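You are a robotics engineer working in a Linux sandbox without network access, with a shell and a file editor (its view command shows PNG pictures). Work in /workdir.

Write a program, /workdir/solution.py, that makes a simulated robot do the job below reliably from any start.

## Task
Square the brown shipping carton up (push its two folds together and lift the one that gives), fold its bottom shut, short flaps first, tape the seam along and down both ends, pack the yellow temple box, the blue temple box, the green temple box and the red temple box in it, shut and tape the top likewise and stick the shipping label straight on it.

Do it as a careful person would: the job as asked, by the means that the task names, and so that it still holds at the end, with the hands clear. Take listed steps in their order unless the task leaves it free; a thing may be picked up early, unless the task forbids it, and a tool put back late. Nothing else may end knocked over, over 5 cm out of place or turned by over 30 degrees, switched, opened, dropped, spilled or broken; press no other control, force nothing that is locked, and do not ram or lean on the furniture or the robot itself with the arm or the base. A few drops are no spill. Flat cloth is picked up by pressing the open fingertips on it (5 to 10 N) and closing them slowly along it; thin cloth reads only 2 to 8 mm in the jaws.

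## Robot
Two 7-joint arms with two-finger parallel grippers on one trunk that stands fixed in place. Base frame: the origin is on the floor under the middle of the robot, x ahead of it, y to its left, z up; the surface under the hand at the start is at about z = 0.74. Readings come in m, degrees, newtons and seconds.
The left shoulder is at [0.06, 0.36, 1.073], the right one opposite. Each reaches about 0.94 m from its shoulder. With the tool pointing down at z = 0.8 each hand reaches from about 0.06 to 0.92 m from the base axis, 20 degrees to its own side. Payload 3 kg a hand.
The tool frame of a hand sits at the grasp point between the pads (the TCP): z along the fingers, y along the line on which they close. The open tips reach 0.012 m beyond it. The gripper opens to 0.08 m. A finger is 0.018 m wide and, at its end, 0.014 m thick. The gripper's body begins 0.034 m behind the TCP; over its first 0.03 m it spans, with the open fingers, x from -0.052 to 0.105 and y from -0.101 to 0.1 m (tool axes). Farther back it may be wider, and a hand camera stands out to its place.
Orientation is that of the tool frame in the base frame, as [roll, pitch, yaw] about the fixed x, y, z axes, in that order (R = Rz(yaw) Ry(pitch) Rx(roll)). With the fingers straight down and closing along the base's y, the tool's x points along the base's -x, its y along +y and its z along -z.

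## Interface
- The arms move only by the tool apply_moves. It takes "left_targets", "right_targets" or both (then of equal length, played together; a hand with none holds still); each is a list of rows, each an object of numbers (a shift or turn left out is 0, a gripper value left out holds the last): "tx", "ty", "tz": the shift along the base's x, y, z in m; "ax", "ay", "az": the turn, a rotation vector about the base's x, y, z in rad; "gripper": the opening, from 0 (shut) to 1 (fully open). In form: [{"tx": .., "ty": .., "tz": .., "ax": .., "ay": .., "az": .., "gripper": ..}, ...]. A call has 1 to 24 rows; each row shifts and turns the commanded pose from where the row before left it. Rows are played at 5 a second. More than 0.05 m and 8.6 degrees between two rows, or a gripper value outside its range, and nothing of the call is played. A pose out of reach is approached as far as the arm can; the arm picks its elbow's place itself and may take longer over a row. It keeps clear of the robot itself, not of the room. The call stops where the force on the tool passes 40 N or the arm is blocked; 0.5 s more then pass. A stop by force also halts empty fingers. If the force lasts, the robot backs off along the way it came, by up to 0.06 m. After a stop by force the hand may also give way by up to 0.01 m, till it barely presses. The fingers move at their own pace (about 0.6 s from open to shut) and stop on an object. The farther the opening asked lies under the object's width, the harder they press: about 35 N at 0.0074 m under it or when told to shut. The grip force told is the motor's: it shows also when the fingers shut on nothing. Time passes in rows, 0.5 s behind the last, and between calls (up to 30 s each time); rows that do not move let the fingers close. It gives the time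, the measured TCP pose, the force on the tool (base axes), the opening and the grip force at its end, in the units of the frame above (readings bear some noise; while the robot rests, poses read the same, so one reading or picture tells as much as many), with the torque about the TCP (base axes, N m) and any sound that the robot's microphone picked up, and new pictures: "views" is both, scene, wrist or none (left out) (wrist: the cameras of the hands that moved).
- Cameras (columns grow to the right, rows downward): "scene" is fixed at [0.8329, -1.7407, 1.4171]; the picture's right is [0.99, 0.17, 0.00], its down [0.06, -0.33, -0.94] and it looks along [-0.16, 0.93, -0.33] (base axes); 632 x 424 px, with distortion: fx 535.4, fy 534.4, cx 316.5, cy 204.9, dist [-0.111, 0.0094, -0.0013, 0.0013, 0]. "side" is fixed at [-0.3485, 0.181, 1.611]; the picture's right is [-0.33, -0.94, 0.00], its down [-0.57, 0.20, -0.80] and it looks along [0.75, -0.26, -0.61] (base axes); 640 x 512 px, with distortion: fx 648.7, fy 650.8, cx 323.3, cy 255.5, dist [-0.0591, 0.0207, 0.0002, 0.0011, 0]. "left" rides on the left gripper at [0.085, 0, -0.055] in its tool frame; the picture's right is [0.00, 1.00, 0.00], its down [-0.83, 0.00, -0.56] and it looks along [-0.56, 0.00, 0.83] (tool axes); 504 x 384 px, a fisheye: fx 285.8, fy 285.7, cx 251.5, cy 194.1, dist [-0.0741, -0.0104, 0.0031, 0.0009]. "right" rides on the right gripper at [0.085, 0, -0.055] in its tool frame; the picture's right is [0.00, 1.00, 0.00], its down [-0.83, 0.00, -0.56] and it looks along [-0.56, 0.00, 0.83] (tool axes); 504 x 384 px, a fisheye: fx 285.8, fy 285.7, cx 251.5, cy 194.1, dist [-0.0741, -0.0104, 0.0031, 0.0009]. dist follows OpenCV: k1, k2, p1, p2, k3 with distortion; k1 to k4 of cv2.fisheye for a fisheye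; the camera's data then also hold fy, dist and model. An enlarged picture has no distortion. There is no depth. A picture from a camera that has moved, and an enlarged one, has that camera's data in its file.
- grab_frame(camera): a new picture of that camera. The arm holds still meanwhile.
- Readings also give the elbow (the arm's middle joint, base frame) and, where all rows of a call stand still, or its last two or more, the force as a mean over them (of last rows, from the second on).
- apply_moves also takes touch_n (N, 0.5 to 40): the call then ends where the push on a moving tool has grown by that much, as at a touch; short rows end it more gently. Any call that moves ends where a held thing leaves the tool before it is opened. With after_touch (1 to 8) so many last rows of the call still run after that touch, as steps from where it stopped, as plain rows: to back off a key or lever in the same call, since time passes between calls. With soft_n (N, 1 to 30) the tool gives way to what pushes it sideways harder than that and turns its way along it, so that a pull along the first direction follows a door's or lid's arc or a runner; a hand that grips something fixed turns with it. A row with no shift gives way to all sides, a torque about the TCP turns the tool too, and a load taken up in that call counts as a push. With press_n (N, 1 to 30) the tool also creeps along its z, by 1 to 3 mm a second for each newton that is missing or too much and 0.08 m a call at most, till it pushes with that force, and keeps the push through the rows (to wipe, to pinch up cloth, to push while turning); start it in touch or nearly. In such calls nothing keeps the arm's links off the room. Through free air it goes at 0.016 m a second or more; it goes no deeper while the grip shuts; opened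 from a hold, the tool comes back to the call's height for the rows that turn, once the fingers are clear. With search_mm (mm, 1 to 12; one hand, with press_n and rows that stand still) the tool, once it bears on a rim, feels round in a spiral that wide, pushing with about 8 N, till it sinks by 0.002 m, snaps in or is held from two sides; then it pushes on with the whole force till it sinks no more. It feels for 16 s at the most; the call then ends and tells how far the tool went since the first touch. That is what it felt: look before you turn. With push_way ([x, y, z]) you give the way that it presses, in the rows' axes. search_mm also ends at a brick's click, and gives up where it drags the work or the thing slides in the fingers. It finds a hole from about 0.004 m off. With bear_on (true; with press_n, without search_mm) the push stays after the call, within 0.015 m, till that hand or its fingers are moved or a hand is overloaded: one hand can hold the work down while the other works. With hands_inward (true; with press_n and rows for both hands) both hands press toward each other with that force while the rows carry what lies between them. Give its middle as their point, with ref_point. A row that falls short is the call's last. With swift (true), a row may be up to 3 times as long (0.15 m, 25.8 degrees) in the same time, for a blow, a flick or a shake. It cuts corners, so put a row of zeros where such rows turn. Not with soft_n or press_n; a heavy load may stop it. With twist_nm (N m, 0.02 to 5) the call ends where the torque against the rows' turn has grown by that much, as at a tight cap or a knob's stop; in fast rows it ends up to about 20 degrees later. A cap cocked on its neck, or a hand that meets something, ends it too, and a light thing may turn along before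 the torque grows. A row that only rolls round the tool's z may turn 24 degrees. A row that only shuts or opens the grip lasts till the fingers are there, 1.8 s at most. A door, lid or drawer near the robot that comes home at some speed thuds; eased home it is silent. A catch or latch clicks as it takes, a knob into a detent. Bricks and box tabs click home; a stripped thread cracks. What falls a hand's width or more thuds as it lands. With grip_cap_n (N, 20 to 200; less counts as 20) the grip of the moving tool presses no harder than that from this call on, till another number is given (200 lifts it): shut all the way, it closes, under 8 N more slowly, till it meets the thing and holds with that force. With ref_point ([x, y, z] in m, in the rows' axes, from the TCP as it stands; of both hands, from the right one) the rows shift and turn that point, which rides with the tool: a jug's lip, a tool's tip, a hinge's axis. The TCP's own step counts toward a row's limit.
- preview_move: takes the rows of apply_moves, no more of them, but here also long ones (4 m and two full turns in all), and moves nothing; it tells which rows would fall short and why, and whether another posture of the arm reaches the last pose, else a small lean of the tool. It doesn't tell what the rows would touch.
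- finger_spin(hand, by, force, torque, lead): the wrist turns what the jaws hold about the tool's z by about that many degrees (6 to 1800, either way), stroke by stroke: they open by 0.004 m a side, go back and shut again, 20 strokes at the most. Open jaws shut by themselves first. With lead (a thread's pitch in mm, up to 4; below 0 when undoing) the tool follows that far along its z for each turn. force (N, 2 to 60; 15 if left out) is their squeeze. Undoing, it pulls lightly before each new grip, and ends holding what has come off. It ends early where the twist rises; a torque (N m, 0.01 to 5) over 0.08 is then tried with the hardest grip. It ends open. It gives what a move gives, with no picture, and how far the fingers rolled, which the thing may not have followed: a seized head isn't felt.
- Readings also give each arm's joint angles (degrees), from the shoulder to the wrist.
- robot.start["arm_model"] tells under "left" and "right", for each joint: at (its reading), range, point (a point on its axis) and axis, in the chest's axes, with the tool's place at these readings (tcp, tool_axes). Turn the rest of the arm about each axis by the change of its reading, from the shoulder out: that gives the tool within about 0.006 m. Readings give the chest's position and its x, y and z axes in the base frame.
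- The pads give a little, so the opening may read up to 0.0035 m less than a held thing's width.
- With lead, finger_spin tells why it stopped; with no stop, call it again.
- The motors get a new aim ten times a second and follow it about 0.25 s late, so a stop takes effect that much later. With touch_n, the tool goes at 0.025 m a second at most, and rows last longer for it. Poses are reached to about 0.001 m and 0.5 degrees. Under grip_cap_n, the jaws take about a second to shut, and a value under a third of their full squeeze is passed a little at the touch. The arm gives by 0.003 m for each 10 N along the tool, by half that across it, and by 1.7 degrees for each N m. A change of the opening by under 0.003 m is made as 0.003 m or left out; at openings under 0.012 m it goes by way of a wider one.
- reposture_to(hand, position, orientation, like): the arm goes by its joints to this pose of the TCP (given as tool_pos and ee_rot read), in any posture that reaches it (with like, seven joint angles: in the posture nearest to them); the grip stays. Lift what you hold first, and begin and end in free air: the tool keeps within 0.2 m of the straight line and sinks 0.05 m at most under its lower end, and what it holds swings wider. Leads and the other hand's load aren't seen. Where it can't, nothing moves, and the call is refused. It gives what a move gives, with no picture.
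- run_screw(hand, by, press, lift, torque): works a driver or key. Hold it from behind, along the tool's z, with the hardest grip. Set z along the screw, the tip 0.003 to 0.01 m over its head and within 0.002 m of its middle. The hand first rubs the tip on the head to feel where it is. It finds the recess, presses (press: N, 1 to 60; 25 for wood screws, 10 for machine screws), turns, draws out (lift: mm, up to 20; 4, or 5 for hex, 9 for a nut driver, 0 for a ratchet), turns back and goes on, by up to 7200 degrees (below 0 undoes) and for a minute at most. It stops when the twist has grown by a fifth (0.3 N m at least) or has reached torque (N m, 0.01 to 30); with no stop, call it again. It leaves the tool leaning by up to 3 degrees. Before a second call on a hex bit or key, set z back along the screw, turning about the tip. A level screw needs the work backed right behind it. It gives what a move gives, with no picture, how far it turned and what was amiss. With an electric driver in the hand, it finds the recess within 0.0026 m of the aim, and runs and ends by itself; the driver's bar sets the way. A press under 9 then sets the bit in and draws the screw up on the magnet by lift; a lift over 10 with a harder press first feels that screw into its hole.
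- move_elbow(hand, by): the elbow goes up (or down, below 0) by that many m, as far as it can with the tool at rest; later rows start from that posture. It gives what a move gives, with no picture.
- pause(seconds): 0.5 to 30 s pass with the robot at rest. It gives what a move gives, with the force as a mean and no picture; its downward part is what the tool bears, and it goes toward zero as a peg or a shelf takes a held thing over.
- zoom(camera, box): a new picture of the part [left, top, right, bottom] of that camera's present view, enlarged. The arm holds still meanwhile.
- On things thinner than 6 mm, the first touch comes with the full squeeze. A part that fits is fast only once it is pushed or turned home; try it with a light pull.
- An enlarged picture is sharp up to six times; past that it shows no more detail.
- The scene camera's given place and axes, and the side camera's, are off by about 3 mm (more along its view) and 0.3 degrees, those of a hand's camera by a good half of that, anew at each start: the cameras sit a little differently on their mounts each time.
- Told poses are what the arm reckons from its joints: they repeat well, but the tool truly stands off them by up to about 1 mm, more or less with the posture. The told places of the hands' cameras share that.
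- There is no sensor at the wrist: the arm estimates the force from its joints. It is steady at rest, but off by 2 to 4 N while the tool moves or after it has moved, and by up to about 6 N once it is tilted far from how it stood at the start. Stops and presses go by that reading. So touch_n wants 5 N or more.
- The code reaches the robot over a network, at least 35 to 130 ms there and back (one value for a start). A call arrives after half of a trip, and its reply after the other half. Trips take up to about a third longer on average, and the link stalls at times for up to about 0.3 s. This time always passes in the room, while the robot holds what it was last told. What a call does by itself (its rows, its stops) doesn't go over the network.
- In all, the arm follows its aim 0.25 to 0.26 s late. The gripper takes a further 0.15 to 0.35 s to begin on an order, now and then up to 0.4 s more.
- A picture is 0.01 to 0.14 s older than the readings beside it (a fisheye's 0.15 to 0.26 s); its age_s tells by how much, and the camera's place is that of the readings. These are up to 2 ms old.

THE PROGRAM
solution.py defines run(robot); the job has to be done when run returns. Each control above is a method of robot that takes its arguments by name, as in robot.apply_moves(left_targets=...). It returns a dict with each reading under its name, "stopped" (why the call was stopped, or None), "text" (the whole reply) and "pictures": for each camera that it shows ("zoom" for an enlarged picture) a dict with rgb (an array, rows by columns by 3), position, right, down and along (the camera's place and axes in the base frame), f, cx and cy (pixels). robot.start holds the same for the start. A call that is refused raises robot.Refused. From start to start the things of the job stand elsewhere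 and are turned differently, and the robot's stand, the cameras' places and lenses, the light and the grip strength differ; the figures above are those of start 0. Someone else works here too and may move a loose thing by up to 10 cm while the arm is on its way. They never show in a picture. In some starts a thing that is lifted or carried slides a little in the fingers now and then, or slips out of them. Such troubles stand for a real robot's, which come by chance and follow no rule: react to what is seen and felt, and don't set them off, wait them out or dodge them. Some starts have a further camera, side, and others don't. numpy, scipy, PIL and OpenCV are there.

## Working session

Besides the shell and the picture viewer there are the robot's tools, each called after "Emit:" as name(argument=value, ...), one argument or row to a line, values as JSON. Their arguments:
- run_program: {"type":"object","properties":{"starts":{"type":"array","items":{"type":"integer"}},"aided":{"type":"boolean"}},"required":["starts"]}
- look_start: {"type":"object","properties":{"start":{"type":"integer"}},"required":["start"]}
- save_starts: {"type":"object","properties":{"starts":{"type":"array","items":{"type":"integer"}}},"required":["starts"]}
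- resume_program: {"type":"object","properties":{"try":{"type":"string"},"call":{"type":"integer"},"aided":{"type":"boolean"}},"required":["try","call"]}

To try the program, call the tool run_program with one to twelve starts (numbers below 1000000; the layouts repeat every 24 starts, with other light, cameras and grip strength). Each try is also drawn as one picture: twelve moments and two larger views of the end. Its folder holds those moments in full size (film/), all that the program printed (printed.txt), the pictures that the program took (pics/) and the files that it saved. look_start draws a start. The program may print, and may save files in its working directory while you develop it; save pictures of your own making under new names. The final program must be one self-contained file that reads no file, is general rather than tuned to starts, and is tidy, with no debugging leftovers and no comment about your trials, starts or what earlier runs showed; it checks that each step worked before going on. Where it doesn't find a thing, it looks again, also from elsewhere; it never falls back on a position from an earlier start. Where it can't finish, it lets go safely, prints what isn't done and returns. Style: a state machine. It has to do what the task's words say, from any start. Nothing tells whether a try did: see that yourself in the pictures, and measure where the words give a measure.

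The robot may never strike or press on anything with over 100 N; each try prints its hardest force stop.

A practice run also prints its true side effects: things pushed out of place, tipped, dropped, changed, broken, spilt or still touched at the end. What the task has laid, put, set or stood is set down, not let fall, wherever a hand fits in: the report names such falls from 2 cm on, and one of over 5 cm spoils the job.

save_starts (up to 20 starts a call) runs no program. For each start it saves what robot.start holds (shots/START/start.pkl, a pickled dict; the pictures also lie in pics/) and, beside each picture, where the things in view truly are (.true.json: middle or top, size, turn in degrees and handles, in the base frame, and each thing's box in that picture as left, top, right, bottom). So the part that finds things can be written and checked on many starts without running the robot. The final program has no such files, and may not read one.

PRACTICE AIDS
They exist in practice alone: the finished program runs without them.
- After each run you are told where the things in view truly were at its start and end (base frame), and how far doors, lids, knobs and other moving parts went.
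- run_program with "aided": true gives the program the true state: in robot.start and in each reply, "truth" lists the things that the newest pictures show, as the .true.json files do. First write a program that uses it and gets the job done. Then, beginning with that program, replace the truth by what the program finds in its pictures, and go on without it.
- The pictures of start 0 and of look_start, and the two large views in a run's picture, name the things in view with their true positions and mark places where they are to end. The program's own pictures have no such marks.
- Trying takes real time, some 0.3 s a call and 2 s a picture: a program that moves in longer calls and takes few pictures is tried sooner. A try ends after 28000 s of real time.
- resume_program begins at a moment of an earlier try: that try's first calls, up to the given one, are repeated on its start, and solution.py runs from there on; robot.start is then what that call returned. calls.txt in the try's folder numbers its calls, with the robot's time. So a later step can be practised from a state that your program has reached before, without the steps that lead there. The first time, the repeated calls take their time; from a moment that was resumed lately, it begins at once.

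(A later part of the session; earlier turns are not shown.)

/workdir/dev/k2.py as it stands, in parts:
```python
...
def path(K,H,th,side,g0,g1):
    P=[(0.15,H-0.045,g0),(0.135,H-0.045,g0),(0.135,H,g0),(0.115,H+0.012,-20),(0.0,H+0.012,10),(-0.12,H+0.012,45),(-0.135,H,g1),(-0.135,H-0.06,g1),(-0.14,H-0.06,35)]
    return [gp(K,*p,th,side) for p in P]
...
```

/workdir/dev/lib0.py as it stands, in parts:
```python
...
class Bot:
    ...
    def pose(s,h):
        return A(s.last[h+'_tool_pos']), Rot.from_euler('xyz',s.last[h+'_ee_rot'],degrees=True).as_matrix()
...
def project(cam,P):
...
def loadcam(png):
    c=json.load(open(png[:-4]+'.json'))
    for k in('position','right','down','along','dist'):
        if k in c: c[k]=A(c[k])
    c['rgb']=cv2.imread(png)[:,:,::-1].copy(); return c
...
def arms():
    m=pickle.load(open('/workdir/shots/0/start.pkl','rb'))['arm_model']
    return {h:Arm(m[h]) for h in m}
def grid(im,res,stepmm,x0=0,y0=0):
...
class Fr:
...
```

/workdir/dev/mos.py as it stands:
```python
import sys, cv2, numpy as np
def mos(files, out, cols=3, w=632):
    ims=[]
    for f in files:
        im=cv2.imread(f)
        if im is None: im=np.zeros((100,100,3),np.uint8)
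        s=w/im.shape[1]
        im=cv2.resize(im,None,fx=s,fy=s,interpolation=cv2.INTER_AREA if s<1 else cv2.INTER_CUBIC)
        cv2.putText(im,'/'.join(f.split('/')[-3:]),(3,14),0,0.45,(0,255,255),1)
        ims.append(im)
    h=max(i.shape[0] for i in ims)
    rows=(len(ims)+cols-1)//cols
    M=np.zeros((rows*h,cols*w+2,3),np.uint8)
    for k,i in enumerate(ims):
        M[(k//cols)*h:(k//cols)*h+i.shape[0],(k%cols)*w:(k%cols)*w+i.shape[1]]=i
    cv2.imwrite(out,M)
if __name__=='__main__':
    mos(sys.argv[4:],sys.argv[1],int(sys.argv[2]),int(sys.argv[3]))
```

View /workdir/dev/m.png

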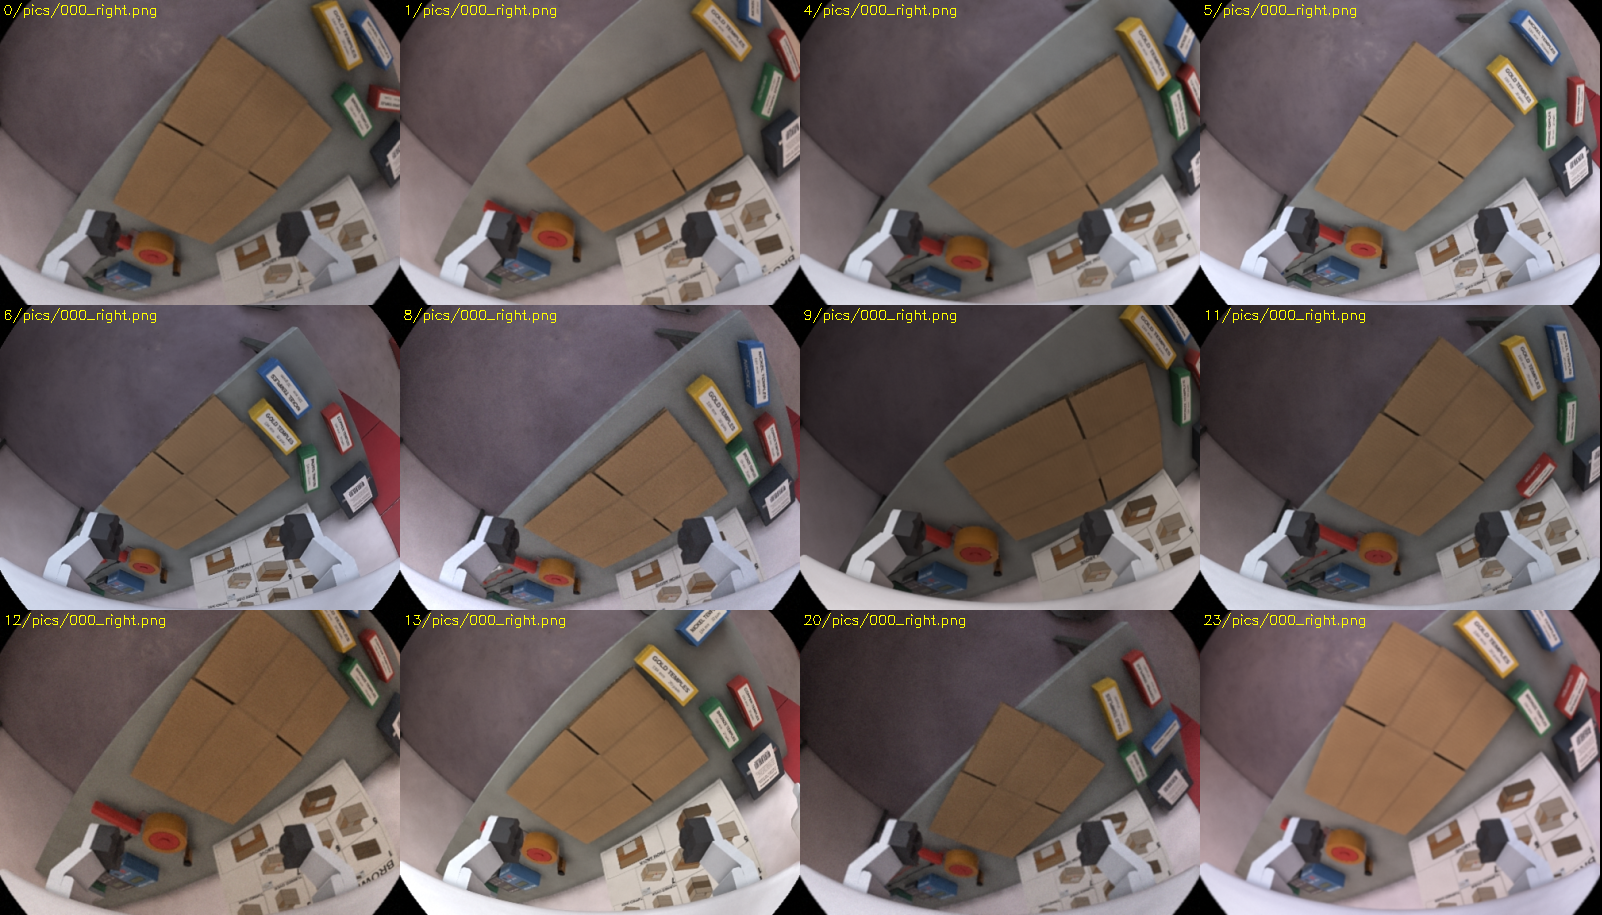

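```bash
cd /workdir; cat > dev/col.py <<'E'
from lib0 import *
T0=Fr((0,0,0.74),-45)
def lc(c): c=np.log(np.asarray(c,float)+4); return np.stack([c[...,0]-c[...,1],c[...,1]-c[...,2]],-1)
rows=[]
for s in range(24):
  for h in('right','left'):
    f=f'/workdir/shots/{s}/pics/000_{h}.png'; cam=loadcam(f); im=cam['rgb']
    tr={}
    for c in('right','left','scene','side'):
        g=f'/workdir/shots/{s}/pics/000_{c}.true.json'
        if os.path.exists(g):
            d=json.load(open(g)); d=d['things'] if isinstance(d,dict) else d
            for t in d: tr[t['name']]=t
    w=np.median(im[372:382,200:300].reshape(-1,3),0)
    def smp(P):
        uv=project(cam,P); ok=(uv[:,0]>3)&(uv[:,0]<500)&(uv[:,1]>3)&(uv[:,1]<250)
        if ok.sum()<1: return None
        uv=uv[ok].astype(int); return np.median(im[uv[:,1],uv[:,0]],0)
    o=f'{s:2d}{h[0]} w{w.astype(int)} {lc(w).round(2)}'
    t=tr.get('brown shipping carton')
    if t and h=='right':
        F=Fr(t['centre'],t['yaw']); c=smp([F(u,v,0.005) for u in(-.08,0,.1,.2) for v in(-.1,0,.1)])
        o+=f' cart {c.astype(int)} {lc(c).round(2)}'
    Y=tr['yellow temple box']
    for n in('yellow','blue','green','red'):
        t=tr.get(n+' temple box')
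        if not t: continue
        F=Fr(t['centre'],t['yaw']); 
        c=smp([F(0,0.019*a,0.017) for a in(-1,1)]+[F(.054*a,0,0.017) for a in(-1,1)]+[F(0,.054*a,0.017) for a in(-1,1)]+[F(0.019*a,0,0.017) for a in(-1,1)])
    print(o) if h=='right' or s<4 else None
print(tr['yellow temple box'], tr['shipping label'])
E
cd dev; python3 col.py
```

```text
 0r w[161 147 147] [0.09 0.  ] cart [115  86  62] [0.28 0.31]
 0l w[164 153 157] [ 0.07 -0.03]
 1r w[187 171 171] [0.09 0.  ] cart [124  91  63] [0.3  0.35]
 1l w[194 170 170] [0.13 0.  ]
 2r w[179 168 182] [ 0.06 -0.08] cart [127  98  75] [0.25 0.26]
 2l w[201 191 204] [ 0.05 -0.06]
 3r w[213 197 200] [ 0.07 -0.01] cart [142 101  70] [0.33 0.35]
 3l w[172 146 149] [ 0.16 -0.02]
 4r w[154 143 146] [ 0.07 -0.02] cart [126  97  71] [0.25 0.3 ]
 5r w[190 182 192] [ 0.04 -0.05] cart [146 114  85] [0.24 0.28]
 6r w[167 162 173] [ 0.03 -0.06]
 7r w[173 154 157] [ 0.11 -0.02] cart [135  98  71] [0.31 0.31]
 8r w[173 164 174] [ 0.06 -0.06] cart [126  96  74] [0.26 0.24]
 9r w[174 168 171] [ 0.03 -0.02] cart [91 67 47] [0.29 0.33]
10r w[181 162 162] [0.11 0.  ] cart [123  90  64] [0.3  0.33]
11r w[165 158 166] [ 0.04 -0.05] cart [102  79  58] [0.24 0.29]
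12r w[171 151 142] [0.12 0.06] cart [120  85  56] [0.34 0.39]
13r w[207 196 194] [0.05 0.01] cart [138 103  72] [0.28 0.34]
14r w[171 149 152] [ 0.13 -0.02] cart [99 69 51] [0.34 0.29]
15r w[171 149 144] [0.13 0.03] cart [115  80  55] [0.34 0.36]
16r w[152 137 142] [ 0.1  -0.04] cart [106  79  58] [0.29 0.29]
17r w[184 171 176] [ 0.07 -0.03] cart [124  93  68] [0.28 0.3 ]
18r w[182 159 156] [0.13 0.02] cart [155 112  78] [0.32 0.35]
19r w[186 166 163] [0.11 0.02] cart [133  96  67] [0.31 0.34]
20r w[163 152 156] [ 0.07 -0.03] cart [106  80  59] [0.26 0.29]
21r w[216 192 193] [ 0.12 -0.01] cart [152 110  77] [0.31 0.34]
22r w[177 152 152] [0.15 0.  ] cart [134  93  66] [0.35 0.33]
23r w[194 182 195] [ 0.06 -0.07] cart [153 112  83] [0.3  0.29]
{'name': 'yellow temple box', 'centre': [0.42, -0.161, 0.757], 'size': [0.116, 0.042, 0.034], 'yaw': 46.0, 'tilt': 0, 'foot_top_z': [0.74, 0.774], 'box': [306, 309, 370, 366]} {'name': 'shipping label', 'centre': [0.571, 0.098, 0.815], 'size': [0.076, 0.114, 0.0], 'yaw': -47.0, 'tilt': 0, 'foot_top_z': [0.814, 0.816], 'box': [155, 241, 226, 302]}
```

```bash
cd /workdir; ls runs/025_start3/pics | head -8; ls runs/025_start3/pics | wc -l; head -5 runs/025_start3/calls.txt | cut -c1-200; tail -3 runs/025_start3/calls.txt | cut -c1-200; ls runs/025_start3; ls runs/0{18,19,20,21,25}_start3/pics | grep -E "right.png|left.png"|tr '\n' ' '; python3 -c "
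import pickle;s=pickle.load(open('shots/0/start.pkl','rb'));print(s.keys());print(s['text'][:300] if 'text' in s else '')"
```

```text
079_right.json
079_right.png
079_scene.json
079_scene.png
081_scene.json
081_scene.png
082_scene.json
082_scene.png
56
1 3.0 s apply_moves
2 4.7 s apply_moves
3 5.5 s apply_moves
4 8.4 s apply_moves
5 11.8 s apply_moves
81 154.5 s apply_moves
82 156.1 s apply_moves
83 158.3 s apply_moves
calls.txt
film
film.png
pics
printed.txt
solution.py
000_left.png 000_right.png 023_right.png 028_right.png 059_right.png 064_right.png 073_right.png 084_right.png 079_right.png 095_right.png 096_right.png 097_right.png 098_right.png 099_right.png 102_right.png 103_right.png 105_right.png 106_right.png 107_right.png dict_keys(['stopped', 'text', 't', 'left_tool_pos', 'left_ee_rot', 'left_ft_force', 'left_moment', 'left_width', 'left_gripper_force', 'left_joint angles', 'left_elbow', 'right_tool_pos', 'right_ee_rot', 'right_ft_force', 'right_moment', 'right_width', 'right_gripper_force', 'right_joint angles', 'right_elbow', 'chest position', 'chest axes', 'pictures', 'arm_model'])
t: 0.0
left_tool_pos: [0.4604, 0.1525, 1.0146]
left_ee_rot: [-180.0, 0.0, 179.9]
left_ft_force: [0.0, 0.0, 0.0]
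left_moment: [0.0, 0.0, 0.0]
left_width: 0.08
left_gripper_force: 0.1
left_joint angles: [20.2, -12.5, 7.1, 141.4, 2.0, 51.0, 25.8]
left_elbow: [0.067, 0.346, 1.3991]
right_tool_pos: [0.49
```

```bash
cd /workdir/dev; cat > col.py <<'E'
from lib0 import *
def feats(im,w):
    c=np.log(cv2.GaussianBlur(im.astype(np.float32),(0,0),0.8)+4)-np.log(w+4); return np.stack([c[...,0]-c[...,1],c[...,1]-c[...,2]],-1)
def hist(L):
    H=np.zeros((600,800)); C=np.zeros((600,800,3))
    for f,w in L:
        im=cv2.imread(f)[:,:,::-1]; 
        x=feats(im,w)[:255].reshape(-1,2); c=im[:255].reshape(-1,3); ok=c.max(1)>35
        i=np.clip(((1.5-x[ok,1])*200).astype(int),0,599); j=np.clip(((x[ok,0]+2)*200).astype(int),0,799)
        np.add.at(H,(i,j),1); np.add.at(C,(i,j),c[ok]/c[ok].max(1)[:,None])
    H2=cv2.GaussianBlur(H,(0,0),1); C=cv2.GaussianBlur(C,(0,0),1)/(H2[...,None]+1e-9)
    o=(C*np.clip(np.log1p(H2*3)/np.log(H2.max()/10),0,1)[...,None]*255).astype(np.uint8)
    return grid(o[100-100:600,150:750][:,:,::-1].copy(),0.005,250,x0=250,y0=0)
W=lambda f: np.median(cv2.imread(f)[372:382,200:300,::-1].reshape(-1,3),0)
a=hist([(f,W(f)) for s in range(24) for h in('left','right') for f in[f'/workdir/shots/{s}/pics/000_{h}.png']])
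import glob
w=W('/workdir/shots/3/pics/000_right.png')
L=[f for r in(18,19,20,21,22,23,24,25) for f in glob.glob(f'/workdir/runs/0{r}_start3/pics/*_right.png')]
print([(f[14:17],f[-13:-10],W(f).astype(int).tolist()) for f in L])
b=hist([(f,w) for f in L])
cv2.imwrite('m.png',np.hstack([a,b]))
E
python3 col.py
```

```text
[('018', '023', [171, 153, 153]), ('018', '000', [213, 197, 200]), ('019', '028', [183, 163, 163]), ('020', '059', [206, 191, 193]), ('021', '084', [204, 189, 191]), ('021', '073', [211, 195, 196]), ('021', '064', [194, 179, 181]), ('022', '078', [181, 168, 169]), ('023', '107', [162, 147, 149]), ('023', '106', [180, 167, 169]), ('024', '097', [164, 148, 150]), ('024', '100', [124, 111, 114]), ('024', '099', [129, 116, 119]), ('024', '079', [175, 162, 163]), ('024', '107', [19, 1, 1]), ('024', '103', [160, 145, 147]), ('024', '104', [168, 153, 155]), ('024', '098', [137, 125, 126]), ('024', '108', [17, 1, 1]), ('024', '096', [179, 162, 162]), ('024', '106', [19, 2, 1]), ('025', '097', [123, 113, 115]), ('025', '095', [211, 195, 197]), ('025', '099', [125, 114, 116]), ('025', '079', [175, 162, 163]), ('025', '105', [18, 1, 1]), ('025', '107', [15, 1, 0]), ('025', '103', [157, 144, 147]), ('025', '098', [134, 123, 126]), ('025', '102', [172, 158, 160]), ('025', '096', [169, 153, 155]), ('025', '106', [17, 2, 1])]
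```

View /workdir/dev/m.png

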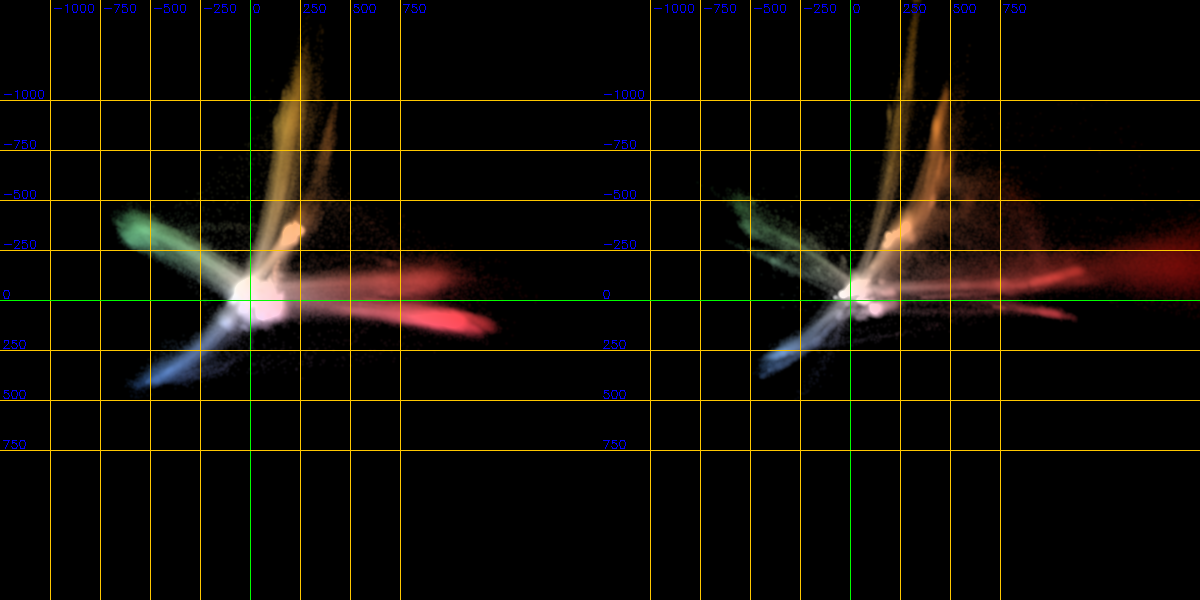

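```bash
cd /workdir; python3 dev/mos.py dev/m.png 3 440 runs/025_start3/pics/{095,096,102}_right.png runs/025_start3/pics/101_zoom.png runs/019_start3/pics/028_right.png runs/021_start3/pics/073_right.png; ls runs/025_start3/pics | grep zoom
```

```text
104_zoom.json
104_zoom.png[ WARN:0@0.032] global loadsave.cpp:275 findDecoder imread_('runs/025_start3/pics/101_zoom.png'): can't open/read file: check file path/integrity
```

View /workdir/dev/m.png

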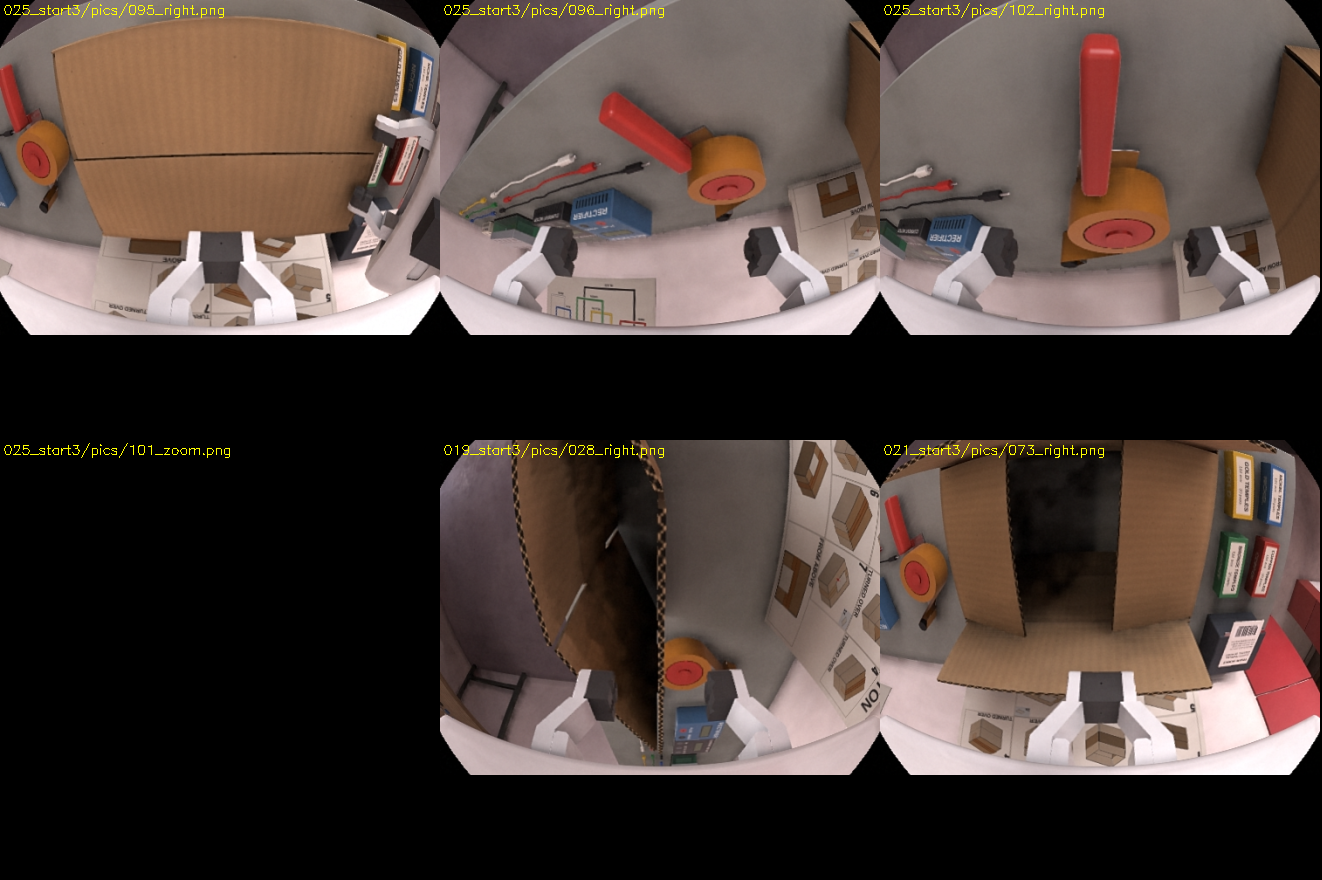

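```bash
mkdir -p /workdir/src && cd /workdir/src && cat > 10_geometry.py <<'E'
"""Erect, tape, pack, seal and label a shipping carton with two arms.

The job is a state machine (class Job). Everything is found with the hand cameras, by fitting
the outlines of simple solid models to the colours in the pictures. Units: m, degrees, N.
"""
import itertools

import cv2
import numpy as np
from scipy.spatial.transform import Rotation

TABLE_Z = 0.74
SHOULDER = {"left": np.array([0.06, 0.36, 1.073]), "right": np.array([0.06, -0.36, 1.073])}
OTHER = {"left": "right", "right": "left"}


class Trouble(Exception):
    """A step did not go as it should."""


# ---------------------------------------------------------------- geometry

X, Y, Z = EYE = np.eye(3)


def vec(*values):
    return np.array(values, float)


def unit(v):
    return v / np.linalg.norm(v)


def sin(degrees):
    return np.sin(np.radians(degrees))


def cos(degrees):
    return np.cos(np.radians(degrees))


def bearing(v):
    return np.degrees(np.arctan2(v[1], v[0]))


def wrap(angle, period=360):
    return (angle + period / 2) % period - period / 2


def rot(axis, degrees):
    k = np.array([[0, -axis[2], axis[1]], [axis[2], 0, -axis[0]], [-axis[1], axis[0], 0]])
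    return EYE + sin(degrees) * k + (1 - cos(degrees)) * k @ k


def aim(yaw, pitch=0, roll=0):
    """Tool axes: fingers down, leaning by pitch toward yaw and by roll to the left of it.
    The hand camera is on the side away from yaw."""
    return rot(Z, yaw) @ rot(Y, -pitch) @ rot(X, roll) @ np.diag([-1.0, 1.0, -1.0])


class Pose:
    """A place and an orientation. Called with local coordinates, it gives the parent's."""

    def __init__(self, p=(0, 0, 0), R=EYE):
        self.p, self.R = np.array(p, float), R

    def __call__(self, *point):
        return np.asarray(point if len(point) == 3 else point[0], float) @ self.R.T + self.p

    def __matmul__(self, inner):
        return Pose(self(inner.p), self.R @ inner.R)

    def local(self, points):
        return (np.asarray(points) - self.p) @ self.R

    def inverse(self):
        return Pose(-self.p @ self.R, self.R.T)

    def at(self, x, y, z, R=EYE, point=(0, 0, 0)):
        """The pose with the local axes R whose own `point` lies at the local place x, y, z."""
        return self @ Pose(vec(x, y, z) - R @ point, R)

    def moved(self, shift):
        return Pose(self.p + shift, self.R)

    @property
    def yaw(self):
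        return bearing(self.R[:, 0])


def on_table(x, y, yaw, height=0.0):
    return Pose((x, y, TABLE_Z + height), rot(Z, yaw))


def turn_between(a, b):
    return Rotation.from_matrix(b.R @ a.R.T).as_rotvec()


CORNERS = np.array(list(itertools.product((0, 1), repeat=3)))


class Block:
    """A cuboid from low to high in the axes of a pose."""

    def __init__(self, pose, low, high):
        self.pose, self.low, self.high = pose, np.array(low, float), np.array(high, float)

    def corners(self):
        return self.pose(self.low + CORNERS * (self.high - self.low))

    def distance(self, points):
        """Signed distance of the nearest of the points; below 0 is inside."""
        p = self.pose.local(points)
        d = np.maximum(self.low - p, p - self.high)
        return (np.linalg.norm(np.maximum(d, 0), axis=1) + np.minimum(d.max(axis=1), 0)).min()

    def skin(self, spacing=0.012):
        counts = np.ceil((self.high - self.low) / spacing).astype(int) + 1
        grid = np.array(list(itertools.product(*[np.linspace(0, 1, n) for n in counts])))
        return self.pose(self.low + grid[((grid == 0) | (grid == 1)).any(axis=1)] * (self.high - self.low))


def cylinder(pose, x, y, radius, half):
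    return pose([(x + radius * cos(a), y + radius * sin(a), z) for a in range(0, 360, 15) for z in (-half, half)])


E
cat > 20_models.py <<'E'
# ---------------------------------------------------------------- models

TIP = vec(0, 0, 0.012)             # the end of the fingers, in tool axes
HEEL = vec(0.009, 0, 0.012)        # its edge on the camera's side
TOE = vec(-0.009, 0, 0.012)        # its other edge
FINGER = 0.0135                    # a fingertip's thickness
CAMERA = vec(0.085, 0, -0.055)
STROKE = 0.08


def hand_blocks(pose, opening):
    blocks = [Block(pose, (-0.03, -0.101, -0.107), (0.03, 0.101, -0.035)),
              Block(pose, (-0.052, -0.03, -0.081), (-0.03, 0.03, -0.044)),
              Block(pose, (0.03, -0.015, -0.083), (0.112, 0.015, -0.048)),
              Block(pose, (-0.045, -0.045, -0.26), (0.045, 0.045, -0.107))]
    for side in (pose, pose.at(0, 0, 0, rot(Z, 180))):
        blocks += [Block(side, (-0.009, opening / 2, -0.012), (0.009, opening / 2 + FINGER, 0.012)),
                   Block(side, (-0.009, opening / 2, -0.035), (0.009, opening / 2 + 0.026, -0.012))]
    return blocks


def hand_skin(opening):
    return np.vstack([block.skin() for block in hand_blocks(Pose(), opening)])


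def clearance(points, obstacles):
    return min(block.distance(points) for block in obstacles)


# The carton's axes: x along the seam to the right, y away from the robot, z up.
LONG, SHORT = 0.243, 0.174         # between the middles of the walls
WALL, FLAP, BOARD = 0.101, 0.086, 0.0035
INSET = 0.004                      # the short flaps' creases lie this far inside the long ones'


def tube(pose, shear=90, upper=(0, 0, 0, 0), lower=(0, 0, 0, 0)):
    """The carton's boards around a pose in the middle of its walls. The flaps' angles count
    inward from straight and are listed for the near, right, far and left wall."""
    a, b = X * LONG / 2, vec(cos(shear), sin(shear), 0) * SHORT / 2
    ring = [-a - b, a - b, a + b, -a + b]
    boards = []
    for i in range(4):
        start, side = ring[i], ring[(i + 1) % 4] - ring[i]
        wall = pose.at(*start, rot(Z, bearing(side)))
        length, half = np.linalg.norm(side), WALL / 2 - INSET * (i % 2)
        boards.append(Block(wall, (0, -BOARD / 2, -half), (length, BOARD / 2, half)))
        for sign, fold in ((1, upper[i]), (-1, lower[i])):
            crease = wall.at(0, 0, sign * half, rot(X, 90 - sign * (90 + fold) - 0))
            boards.append(Block(crease, (0.003, -BOARD / 2, 0), (length - 0.003, BOARD / 2, FLAP)))
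    return boards


def lying_carton(pose, shear):
    """The carton on its long wall, whose middle is the pose, with the bottom flaps to the robot."""
    return tube(pose.at(SHORT / 2 * cos(shear), 0, BOARD / 2 + SHORT / 2 * sin(shear), rot(X, 90)), shear)


BOX = vec(0.116, 0.042, 0.034)
BOX_POSTURES = (BOX, BOX[[0, 2, 1]], BOX[[1, 2, 0]])
PACKING_ORDER = ("yellow", "blue", "green", "red")


def box_block(pose, size=BOX):
    return Block(pose, size * (-0.5, -0.5, 0), size * (0.5, 0.5, 1))


# The tape gun's axes: x along the handle toward the head, z up as it lies; from the handle's middle.
GUN_HEIGHT = 0.029
ROLLER, ROLLER_RADIUS = vec(0.235, -0.0325, 0), 0.012
GUN_MIDDLE = vec(0.094, 0.018, 0)


def gun_shapes(pose):
    return [Block(pose, (-0.06, -0.011, -0.016), (0.08, 0.011, 0.016)).corners(),
            cylinder(pose, 0.130, 0.027, 0.0535, 0.024)]


def gun_blocks(pose):
    return [Block(pose, (-0.06, -0.011, -0.03), (0.08, 0.011, 0.016)),
            Block(pose, (0.075, -0.045, -0.03), (0.25, 0.081, 0.028))]


LABEL = vec(0.114, 0.076, 0.0)
FEEDER_TOP = 0.075


def corners_of(blocks):
    return [block.corners() for block in blocks]


E
sed -i 's/ (90 + fold) - 0))/ (90 + fold)))/' 20_models.py
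cat > 30_vision.py <<'E'
# ---------------------------------------------------------------- vision

FINGER_ROW = 252                   # the hand's own fingers hide the rows below this one

# A colour is a range of hues and a saturation, in logarithmic chroma against the robot's white.
COLOURS = {"brown": (36, 70, 0.40), "yellow": (71, 100, 0.90), "green": (130, 175, 0.62),
           "blue": (195, 240, 0.58), "red": (-2, 22, 0.85), "gun": (-2, 74, 0.85)}


def white_of(picture):
    """The colour of the hand's white body, which fills the bottom of its camera's picture."""
    return np.median(picture["rgb"][-12:-2, 200:300].reshape(-1, 3), axis=0)


class Shot:
    """A picture of a hand camera, with the solids that may hide things in it."""

    def __init__(self, picture, white, hiding=()):
        self.picture, self.white, self.hiding = picture, white, list(hiding)
        self.pose = Pose(picture["position"], np.column_stack([picture[k] for k in ("right", "down", "along")]))

    def colours_at(self, points):
        """The picture at a grid of points in space, and where it shows them."""
        cam, c = self.picture, self.pose.local(points)
        radius = np.hypot(c[..., 0], c[..., 1]) + 1e-12
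        angle = np.arctan2(radius, c[..., 2])
        scale = angle * np.polyval([*cam["dist"][::-1], 1], angle ** 2) / radius
        u = (cam["cx"] + cam["f"] * scale * c[..., 0]).astype(np.float32)
        v = (cam["cy"] + cam["fy"] * scale * c[..., 1]).astype(np.float32)
        rgb = cv2.GaussianBlur(cam["rgb"].astype(np.float32), (0, 0), 0.7)
        shown = ((u > 1) & (u < rgb.shape[1] - 2) & (v > 1) & (v < FINGER_ROW)
                 & (np.hypot(u - cam["cx"], v - cam["cy"]) < 0.505 * rgb.shape[1]))
        return cv2.remap(rgb, u, v, cv2.INTER_LINEAR), shown


class Patch:
    """Part of a shot, resampled at a grid of points in space."""

    def __init__(self, shot, points):
        self.points = points
        rgb, self.shown = shot.colours_at(points)
        level = np.log((rgb + 4) / (shot.white + 4))
        self.warm, self.yellowish = level[..., 0] - level[..., 1], level[..., 1] - level[..., 2]
        self.hue = np.degrees(np.arctan2(self.yellowish, self.warm))
        self.saturation = np.hypot(self.warm, self.yellowish)
        self.light = (rgb / shot.white).max(axis=-1)

    def evidence(self, colour):
        """From 1 where the colour shows to -1 where it does not; 0 where that can't be told."""
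        low, high, full = COLOURS[colour]
        fits = np.abs(wrap(self.hue - (low + high) / 2)) < (high - low) / 2
        weight = np.clip(4 * self.saturation / full - 2, -1, 1)
        weight = np.where(fits, weight, np.where(weight < 0, -1.0, -0.5))
        return (weight * np.clip(self.light / 0.08 - 1, 0, 1) * self.shown).astype(np.float32)

    def blobs(self, mask):
        """The pixels of each connected part of a mask, largest first."""
        mask = cv2.morphologyEx(mask.astype(np.uint8), cv2.MORPH_OPEN, np.ones((2, 2), np.uint8))
        count, labels, stats, _ = cv2.connectedComponentsWithStats(mask)
        return [labels == i for i in sorted(range(1, count), key=lambda i: -stats[i, cv2.CC_STAT_AREA])[:8]]


class Plan(Patch):
    """A shot laid onto a level plane around a place."""
    CELL = 0.002

    def __init__(self, shot, middle, half):
        steps = np.arange(-half, half, self.CELL)
        x, y = np.meshgrid(steps, steps)
        super().__init__(shot, middle + np.dstack([x, y, 0 * x]))

    def rectangles(self, mask):
        """For each blob: its middle, its long side's bearing, its length and its width."""
        for blob in self.blobs(mask):
            middle, size, angle = cv2.minAreaRect(self.points[blob][:, :2].astype(np.float32))
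            yield np.array(middle), angle + 90 * (size[1] > size[0]), max(size), min(size)


class View(Patch):
    """A shot as a pinhole camera would take it that is aimed at a ball in space."""
    SIZE = 560

    def __init__(self, shot, middle, radius):
        along = unit(middle - shot.pose.p)
        right = unit(np.cross(shot.pose.R[:, 1], along))
        self.pose = Pose(shot.pose.p, np.column_stack([right, np.cross(along, right), along]))
        self.focal = self.SIZE / 2 / np.tan(np.arcsin(min(radius / np.linalg.norm(middle - shot.pose.p), 0.85)))
        steps = (np.arange(self.SIZE) - self.SIZE / 2) / self.focal
        x, y = np.meshgrid(steps, steps)
        super().__init__(shot, self.pose(np.dstack([x, y, 1 + 0 * x])))
        self.shown &= self.outline(shot.hiding) == 0

    def outline(self, shapes):
        """The mask of convex shapes, each given by its points."""
        mask = np.zeros((self.SIZE, self.SIZE), np.uint8)
        for points in shapes:
            c = self.pose.local(points)
            if c[:, 2].max() > 0.02:
                pixels = c[:, :2] / np.maximum(c[:, 2:], 0.02) * self.focal + self.SIZE / 2
                cv2.fillConvexPoly(mask, cv2.convexHull(np.round(pixels * 16).astype(np.int32)), 1, shift=4)
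        return mask

    def filled(self, weight, shapes):
        """Evidence with the print inside a thing's coloured rim counted as the thing."""
        inside = self.outline(shapes) > 0
        blobs = [b for b in self.blobs(weight > 0.3) if (b & inside).sum() > 0.4 * b.sum()]
        if blobs:
            hull = np.zeros(weight.shape, np.uint8)
            cv2.fillConvexPoly(hull, cv2.convexHull(cv2.findNonZero(np.any(blobs, axis=0).astype(np.uint8))), 1)
            weight = np.where((cv2.erode(hull, np.ones((5, 5), np.uint8)) > 0) & self.shown, np.float32(1), weight)
        return weight


def fit(sights, model, guess, spread, pull=0.0, rounds=22):
    """The numbers for which the model's outline covers the most evidence in the sights, which are
    pairs of a view and its evidence; `pull` holds each number to its guess. It also gives how well
    the two sides of the outline agree with the evidence, from -1 to 1."""
    guess, spread = np.array(guess, float), np.array(spread, float)

    def gain(step):
        shapes, total = model(guess + step * spread), 0.0
        for view, weight in sights:
            mask = view.outline(shapes)
            total += cv2.mean(weight, mask)[0] * cv2.countNonZero(mask)
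        return total - np.sum(pull * step ** 2)

    random = np.random.default_rng(0)
    n = len(guess)
    mean, cov, best = np.zeros(n), np.eye(n), (gain(np.zeros(n)), np.zeros(n))
    for _ in range(rounds + 2 * n):
        steps = random.multivariate_normal(mean, cov, 16 + 4 * n)
        gains = np.array([gain(step) for step in steps])
        elite = steps[np.argsort(-gains)[:len(steps) // 4]]
        cov = 0.5 * cov + 0.5 * (elite - mean).T @ (elite - mean) / len(elite)
        mean = elite.mean(axis=0)
        best = max(best, (gains.max(), elite[0]), key=lambda pair: pair[0])
    numbers = guess + best[1] * spread
    return numbers, agreement(sights, model(numbers))


def agreement(sights, shapes):
    """The lesser of how well a band just inside and one just outside the outline fit the evidence."""
    inner, outer = [], []
    for view, weight in sights:
        mask, brush = view.outline(shapes), np.ones((15, 15), np.uint8)
        inner.append(weight[(mask > cv2.erode(mask, brush)) & view.shown])
        outer.append(-weight[(mask < cv2.dilate(mask, brush)) & view.shown])
    inner, outer = np.concatenate(inner), np.concatenate(outer)
    return min(inner.mean(), outer.mean()) if len(inner) > 1500 else -1.0


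def coloured_sights(shots, colour, middle, radius):
    views = [View(shot, middle, radius) for shot in shots]
    return [(view, view.evidence(colour)) for view in views]


def find_flat_carton(shot, near):
    plan = Plan(shot, vec(*near[:2], TABLE_Z + 0.006), 0.6)
    for middle, angle, length, width in plan.rectangles(plan.evidence("brown") > 0.3):
        if length > 0.3 and width > 0.18:
            yaw = bearing(middle) - 45 + wrap(angle - bearing(middle) + 45, 180)
            guess = on_table(*middle, yaw)
            sights = coloured_sights([shot], "brown", guess.p, 0.3)
            found, score = fit(sights, lambda q: corners_of(lying_carton(on_table(*q), 2)),
                               (*guess(-SHORT / 2, 0, 0)[:2], yaw), (0.02, 0.02, 5))
            if score > 0.45:
                return on_table(*found)
    return None


def find_box(shot, colour, near, reach, height=0.0):
    """A box of this colour on a level surface, as a block, on whichever face it rests."""
    plan = Plan(shot, vec(*near[:2], TABLE_Z + height + 0.025), reach)
    for middle, angle, length, width in plan.rectangles(plan.evidence(colour) > 0.3):
        if not (0.05 < length < 0.22 and 0.02 < width < 0.12):
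            continue
        guess = on_table(*middle, angle, height)
        view = View(shot, guess(0, 0, 0.02), 0.12)
        sights = [(view, view.filled(view.evidence(colour), [box_block(guess, BOX + 0.02).corners()]))]
        results = []
        for size in BOX_POSTURES:
            found, score = fit(sights, lambda q: [box_block(on_table(*q, height), size).corners()],
                               (*middle, angle), (0.012, 0.012, 12), rounds=12)
            results.append((score + 0.04 * (size is BOX), box_block(on_table(*found, height), size)))
        score, block = max(results, key=lambda result: result[0])
        if score > 0.45:
            return block
    return None


def find_gun(shot, near, reach):
    plan = Plan(shot, vec(*near[:2], TABLE_Z + 0.04), reach)
    for blob in plan.blobs(plan.evidence("gun") > 0.5):
        orange, red = blob & (plan.hue > 45), blob & (plan.hue < 22)
        if min(orange.sum(), red.sum()) * plan.CELL ** 2 < 0.001:
            continue
        roll = plan.points[orange].mean(axis=0)
        away = plan.points[red] - roll
        handle = away[np.linalg.norm(away, axis=1) > 0.08]
        if len(handle) < 50:
            continue
        guess = on_table(*roll[:2], bearing(-handle.mean(axis=0)) - 12).at(-0.13, -0.027, 0)
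        sights = coloured_sights([shot], "gun", guess(0.07, 0, GUN_HEIGHT), 0.18)
        found, score = fit(sights, lambda q: gun_shapes(on_table(*q, GUN_HEIGHT)),
                           (*guess.p[:2], guess.yaw), (0.015, 0.015, 6))
        if score > 0.4:
            return on_table(*found, GUN_HEIGHT)
    return None


E
cat > ../dev/vt.py <<'E'
import sys,glob,json,time,pickle,os
sys.path.insert(0,'/workdir/dev')
for f in sorted(glob.glob('/workdir/src/[1-8]*.py')): exec(compile(open(f).read(),f,'exec'))
from lib0 import loadcam
np.set_printoptions(precision=4,suppress=True,linewidth=200)
def truth(s):
    tr={}
    for g in glob.glob(f'/workdir/shots/{s}/pics/000_*.true.json'):
        d=json.load(open(g)); d=d['things'] if isinstance(d,dict) else d
        for t in d: tr[t['name']]=t
    return tr
def shot0(s,h):
    c=loadcam(f'/workdir/shots/{s}/pics/000_{h}.png'); return Shot(c,white_of(c))
T0=on_table(0,0,-45)
E
cat > ../dev/t1.py <<'E'
from vt import *
for s in range(24):
    tr=truth(s); R=shot0(s,'right'); L=shot0(s,'left'); o=f'{s:2d}'; t0=time.time()
    F=find_flat_carton(R,vec(.6,-.25)); t=tr.get('brown shipping carton')
    if F and t: o+=f" C{((F.p-t['centre'])@F.R*1000)[:2].round(0)}{F.yaw-t['yaw']:.1f}"
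    else: o+=f' C{F and T0.local(F.p)}'
    for c in PACKING_ORDER:
        t=tr[c+' temple box']; b=find_box(L,c,vec(.45,0),.35) or find_box(R,c,vec(.45,0),.35)
        o+=f" {c[0]}"+(f"{np.hypot(*(b.pose.p-t['centre'])[:2])*1000:.0f}/{wrap(b.pose.yaw-t['yaw']+90,180):.0f}{'' if b.high[2]<.035 else '!'}" if b else '--')
    R.picture=dict(R.picture); FINGER_ROW=375
    G=find_gun(R,vec(.9,-.45),.35); FINGER_ROW=252
    if G and F: o+=f' G T{(T0.local(G.p)[:2]*1000).round(0)} {G.yaw:.0f} rad{np.hypot(*(G.p-SHOULDER["right"])[:2]):.2f} F{(F.local(G(-.06,0,0))[:2]*1000).round(0)} roll{(F.local(G(.13,.027,0))[:2]*1000).round(0)} {G.yaw-F.yaw:.0f}'
    print(o,f'{time.time()-t0:.1f}s',flush=True)
E
cd ../dev; python3 t1.py
```

```text
 0 C[1. 1.]0.1 y3/-90 b2/-89 g1/90 r1/-89 3.3s
 1 C[-3.  1.]-0.1 y6/90 b-- g5/-90 r4/90 3.7s
 2 C[ 4. -1.]0.0 y1/-89 b-- g1/-90 r1/-90 2.8s
 3 C[ 1. -0.]0.0 y3/90 b3/90 g2/90 r2/90 3.4s
 4 C[1. 2.]-0.5 y6/-90 b-- g4/90 r4/90 3.4s
 5 C[ 3. -1.]0.6 y5/90 b5/90! g4/89 r2/-90 3.4s
 6 C[0.6524 0.283  0.    ] y4/-89 b1/90 g3/90 r3/90 3.4s
 7 C[1. 1.]0.1 y2/-90 b2/-90 g3/-89 r1/90 4.0s
 8 C[2. 3.]0.1 y3/90 b2/-90 g3/-90 r3/89 2.8s
 9 C[-4.  0.]0.0 y1/90 b6/-90 g2/89 r1/-89 2.2s
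10 C[1. 3.]-0.2 y3/90 b-- g2/-90 r2/90 2.1s
11 C[ 2. -4.]-0.2 y5/90 b7/89 g5/-90 r4/90 2.4s
12 C[0. 3.]0.1 y2/90 b-- g2/-89 r-- 2.3s
13 C[-1. -1.]-0.4 y3/90 b4/-90 g2/-90 r2/90 3.0s
14 C[-2.  3.]-0.3 y4/89! b2/-90 g2/90 r3/-90 2.7s
15 C[ 2. -1.]-0.4 y2/-89 b1/89! g2/89 r1/-90 3.1s
16 C[-1. -1.]0.1 y4/-89! b6/-89 g6/90! r2/-90 3.3s
17 C[ 3. -2.]-0.1 y2/89! b3/-89 g2/-90 r1/90 3.3s
18 C[-0.  3.]-0.1 y3/90 b10/-86 g1/89! r-- 2.8s
19 C[ 1. -1.]-0.0 y1/-90 b4/-89 g1/-90 r1/-90 3.2s
20 C[ 4. -1.]0.2 y6/89! b6/90 g8/-90! r5/90 3.3s
21 C[1. 2.]-0.1 y2/-90 b35/4! g3/-90 r58/9 3.3s
22 C[1. 2.]0.3 y3/90 b-- g5/-89 r36/89! 2.8s
23 C[3. 1.]-0.4 y2/-90! b10/80 g3/90 r3/-89 4.0s
```

```bash
cd /workdir/dev; cat > t1.py <<'E'
import vt
from vt import *
vt.FINGER_ROW=375
for s in range(24):
    tr=truth(s); R=shot0(s,'right'); o=f'{s:2d}'
    F=find_flat_carton(R,vec(.6,-.25))
    G=find_gun(R,vec(.9,-.45),.35)
    if G and F: o+=f' G T{(T0.local(G.p)[:2]*1000).round(0)} {G.yaw:.0f} rad{np.hypot(*(G.p-SHOULDER["right"])[:2]):.2f} rearF{(F.local(G(-.06,0,0))[:2]*1000).round(0)} roll{(F.local(G(.13,.027,0))[:2]*1000).round(0)} {G.yaw-F.yaw:.0f}'
    print(o,flush=True)
E
python3 t1.py
```

```text
 0
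 1
 2
 3
 4
 5
 6
 7
 8
 9
10
11
12
13
14
15
16
17
18
19
20
21
22
23
```

```bash
cd /workdir/dev; cat > t2.py <<'E'
import vt
from vt import *
vt.FINGER_ROW=375
R=shot0(12,'right'); plan=Plan(R,vec(.9,-.45,.78),.35); ev=plan.evidence('gun')
rgb,_=R.colours_at(plan.points)
cv2.imwrite('m.png',np.hstack([rgb[...,::-1],np.dstack([ev*127+128]*3)]).astype(np.uint8))
for blob in plan.blobs(ev>0.5): print(blob.sum(),(blob&(plan.hue>45)).sum(),(blob&(plan.hue<22)).sum())
E
python3 t2.py
```

```text
3535 2254 997
1718 0 1718
376 376 0
76 76 0
```

View /workdir/dev/m.png

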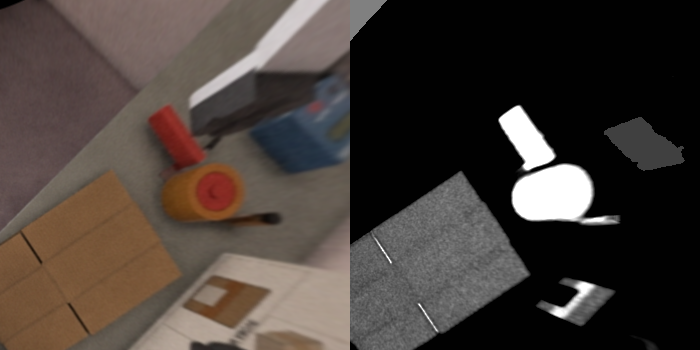

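```bash
cd /workdir/src; python3 - <<'E'
s=open('30_vision.py').read()
s=s.replace('"gun": (-2, 74, 0.85)}','"orange": (22, 74, 1.15)}')
s=s.replace('''    for blob in plan.blobs(plan.evidence("gun") > 0.5):
''','''    mask = np.maximum(plan.evidence("red"), plan.evidence("orange")) > 0.3
    for blob in plan.blobs(cv2.dilate(mask.astype(np.uint8), np.ones((7, 7), np.uint8))):
        blob &= mask
''')
s=s.replace('''        sights = coloured_sights([shot], "gun", guess(0.07, 0, GUN_HEIGHT), 0.18)
        found, score = fit(sights,''','''        found, score = fit(gun_sights(shot, guess),''')
s=s.replace('''def find_gun(''','''def gun_sights(shot, gun):
    view = View(shot, gun(0.07, 0, 0), 0.18)
    return [(view, np.maximum(view.evidence("red"), view.evidence("orange")))]


def find_gun(''')
s=s.replace('bearing(-handle.mean(axis=0)) - 12).at','bearing(-handle.mean(axis=0)) - 12, GUN_HEIGHT).at')
open('30_vision.py','w').write(s)
s=open('20_models.py').read()
s=s.replace('(-0.06, -0.011, -0.016), (0.08, 0.011, 0.016)).corners()','(-0.06, -0.011, -0.016), (0.065, 0.011, 0.016)).corners()')
open('20_models.py','w').write(s)
E
cd ../dev; python3 t1.py
```

```text
 0
 1
 2
 3
 4
 5
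 6
 7
 8
 9
10
11
12
13
14
15
16
17
18
19
20
21
22
23
```

```bash
cd /workdir/dev; cat >> vt.py <<'E'
_fit=fit; LOG=[]
def fit(sights,model,*a,**k):
    r=_fit(sights,model,*a,**k); LOG.append((sights,model(r[0]),r)); return r
def draw(entry,size=400):
    sights,shapes,r=entry; out=[]
    for v,w in sights:
        im=np.dstack([w*100+128]*3).astype(np.uint8); im[~v.shown]=(90,60,60)
        cs,_=cv2.findContours(v.outline(shapes),cv2.RETR_LIST,cv2.CHAIN_APPROX_NONE); cv2.drawContours(im,cs,-1,(0,0,255),1)
        cv2.putText(im,f'{r[1]:.2f}',(5,25),0,0.8,(0,255,255),2); out.append(cv2.resize(im,(size,size),interpolation=cv2.INTER_AREA))
    return out
def show(entries,cols=4,size=400,out='/workdir/dev/m.png'):
    ims=[i for e in entries for i in draw(e,size)]; ims+=[ims[0]*0]*(-len(ims)%cols)
    cv2.imwrite(out,np.vstack([np.hstack(ims[i:i+cols]) for i in range(0,len(ims),cols)]))
E
cat > t2.py <<'E'
import vt
from vt import *
vt.FINGER_ROW=375
for s in(12,9,4): print(find_gun(shot0(s,'right'),vec(.9,-.45),.35))
print(find_flat_carton(shot0(12,'right'),vec(.6,-.25)))
show(LOG,size=300)
E
python3 t2.py
```

```text
None
None
None
<vt.Pose object at 0x7f94fba32ab0>
```

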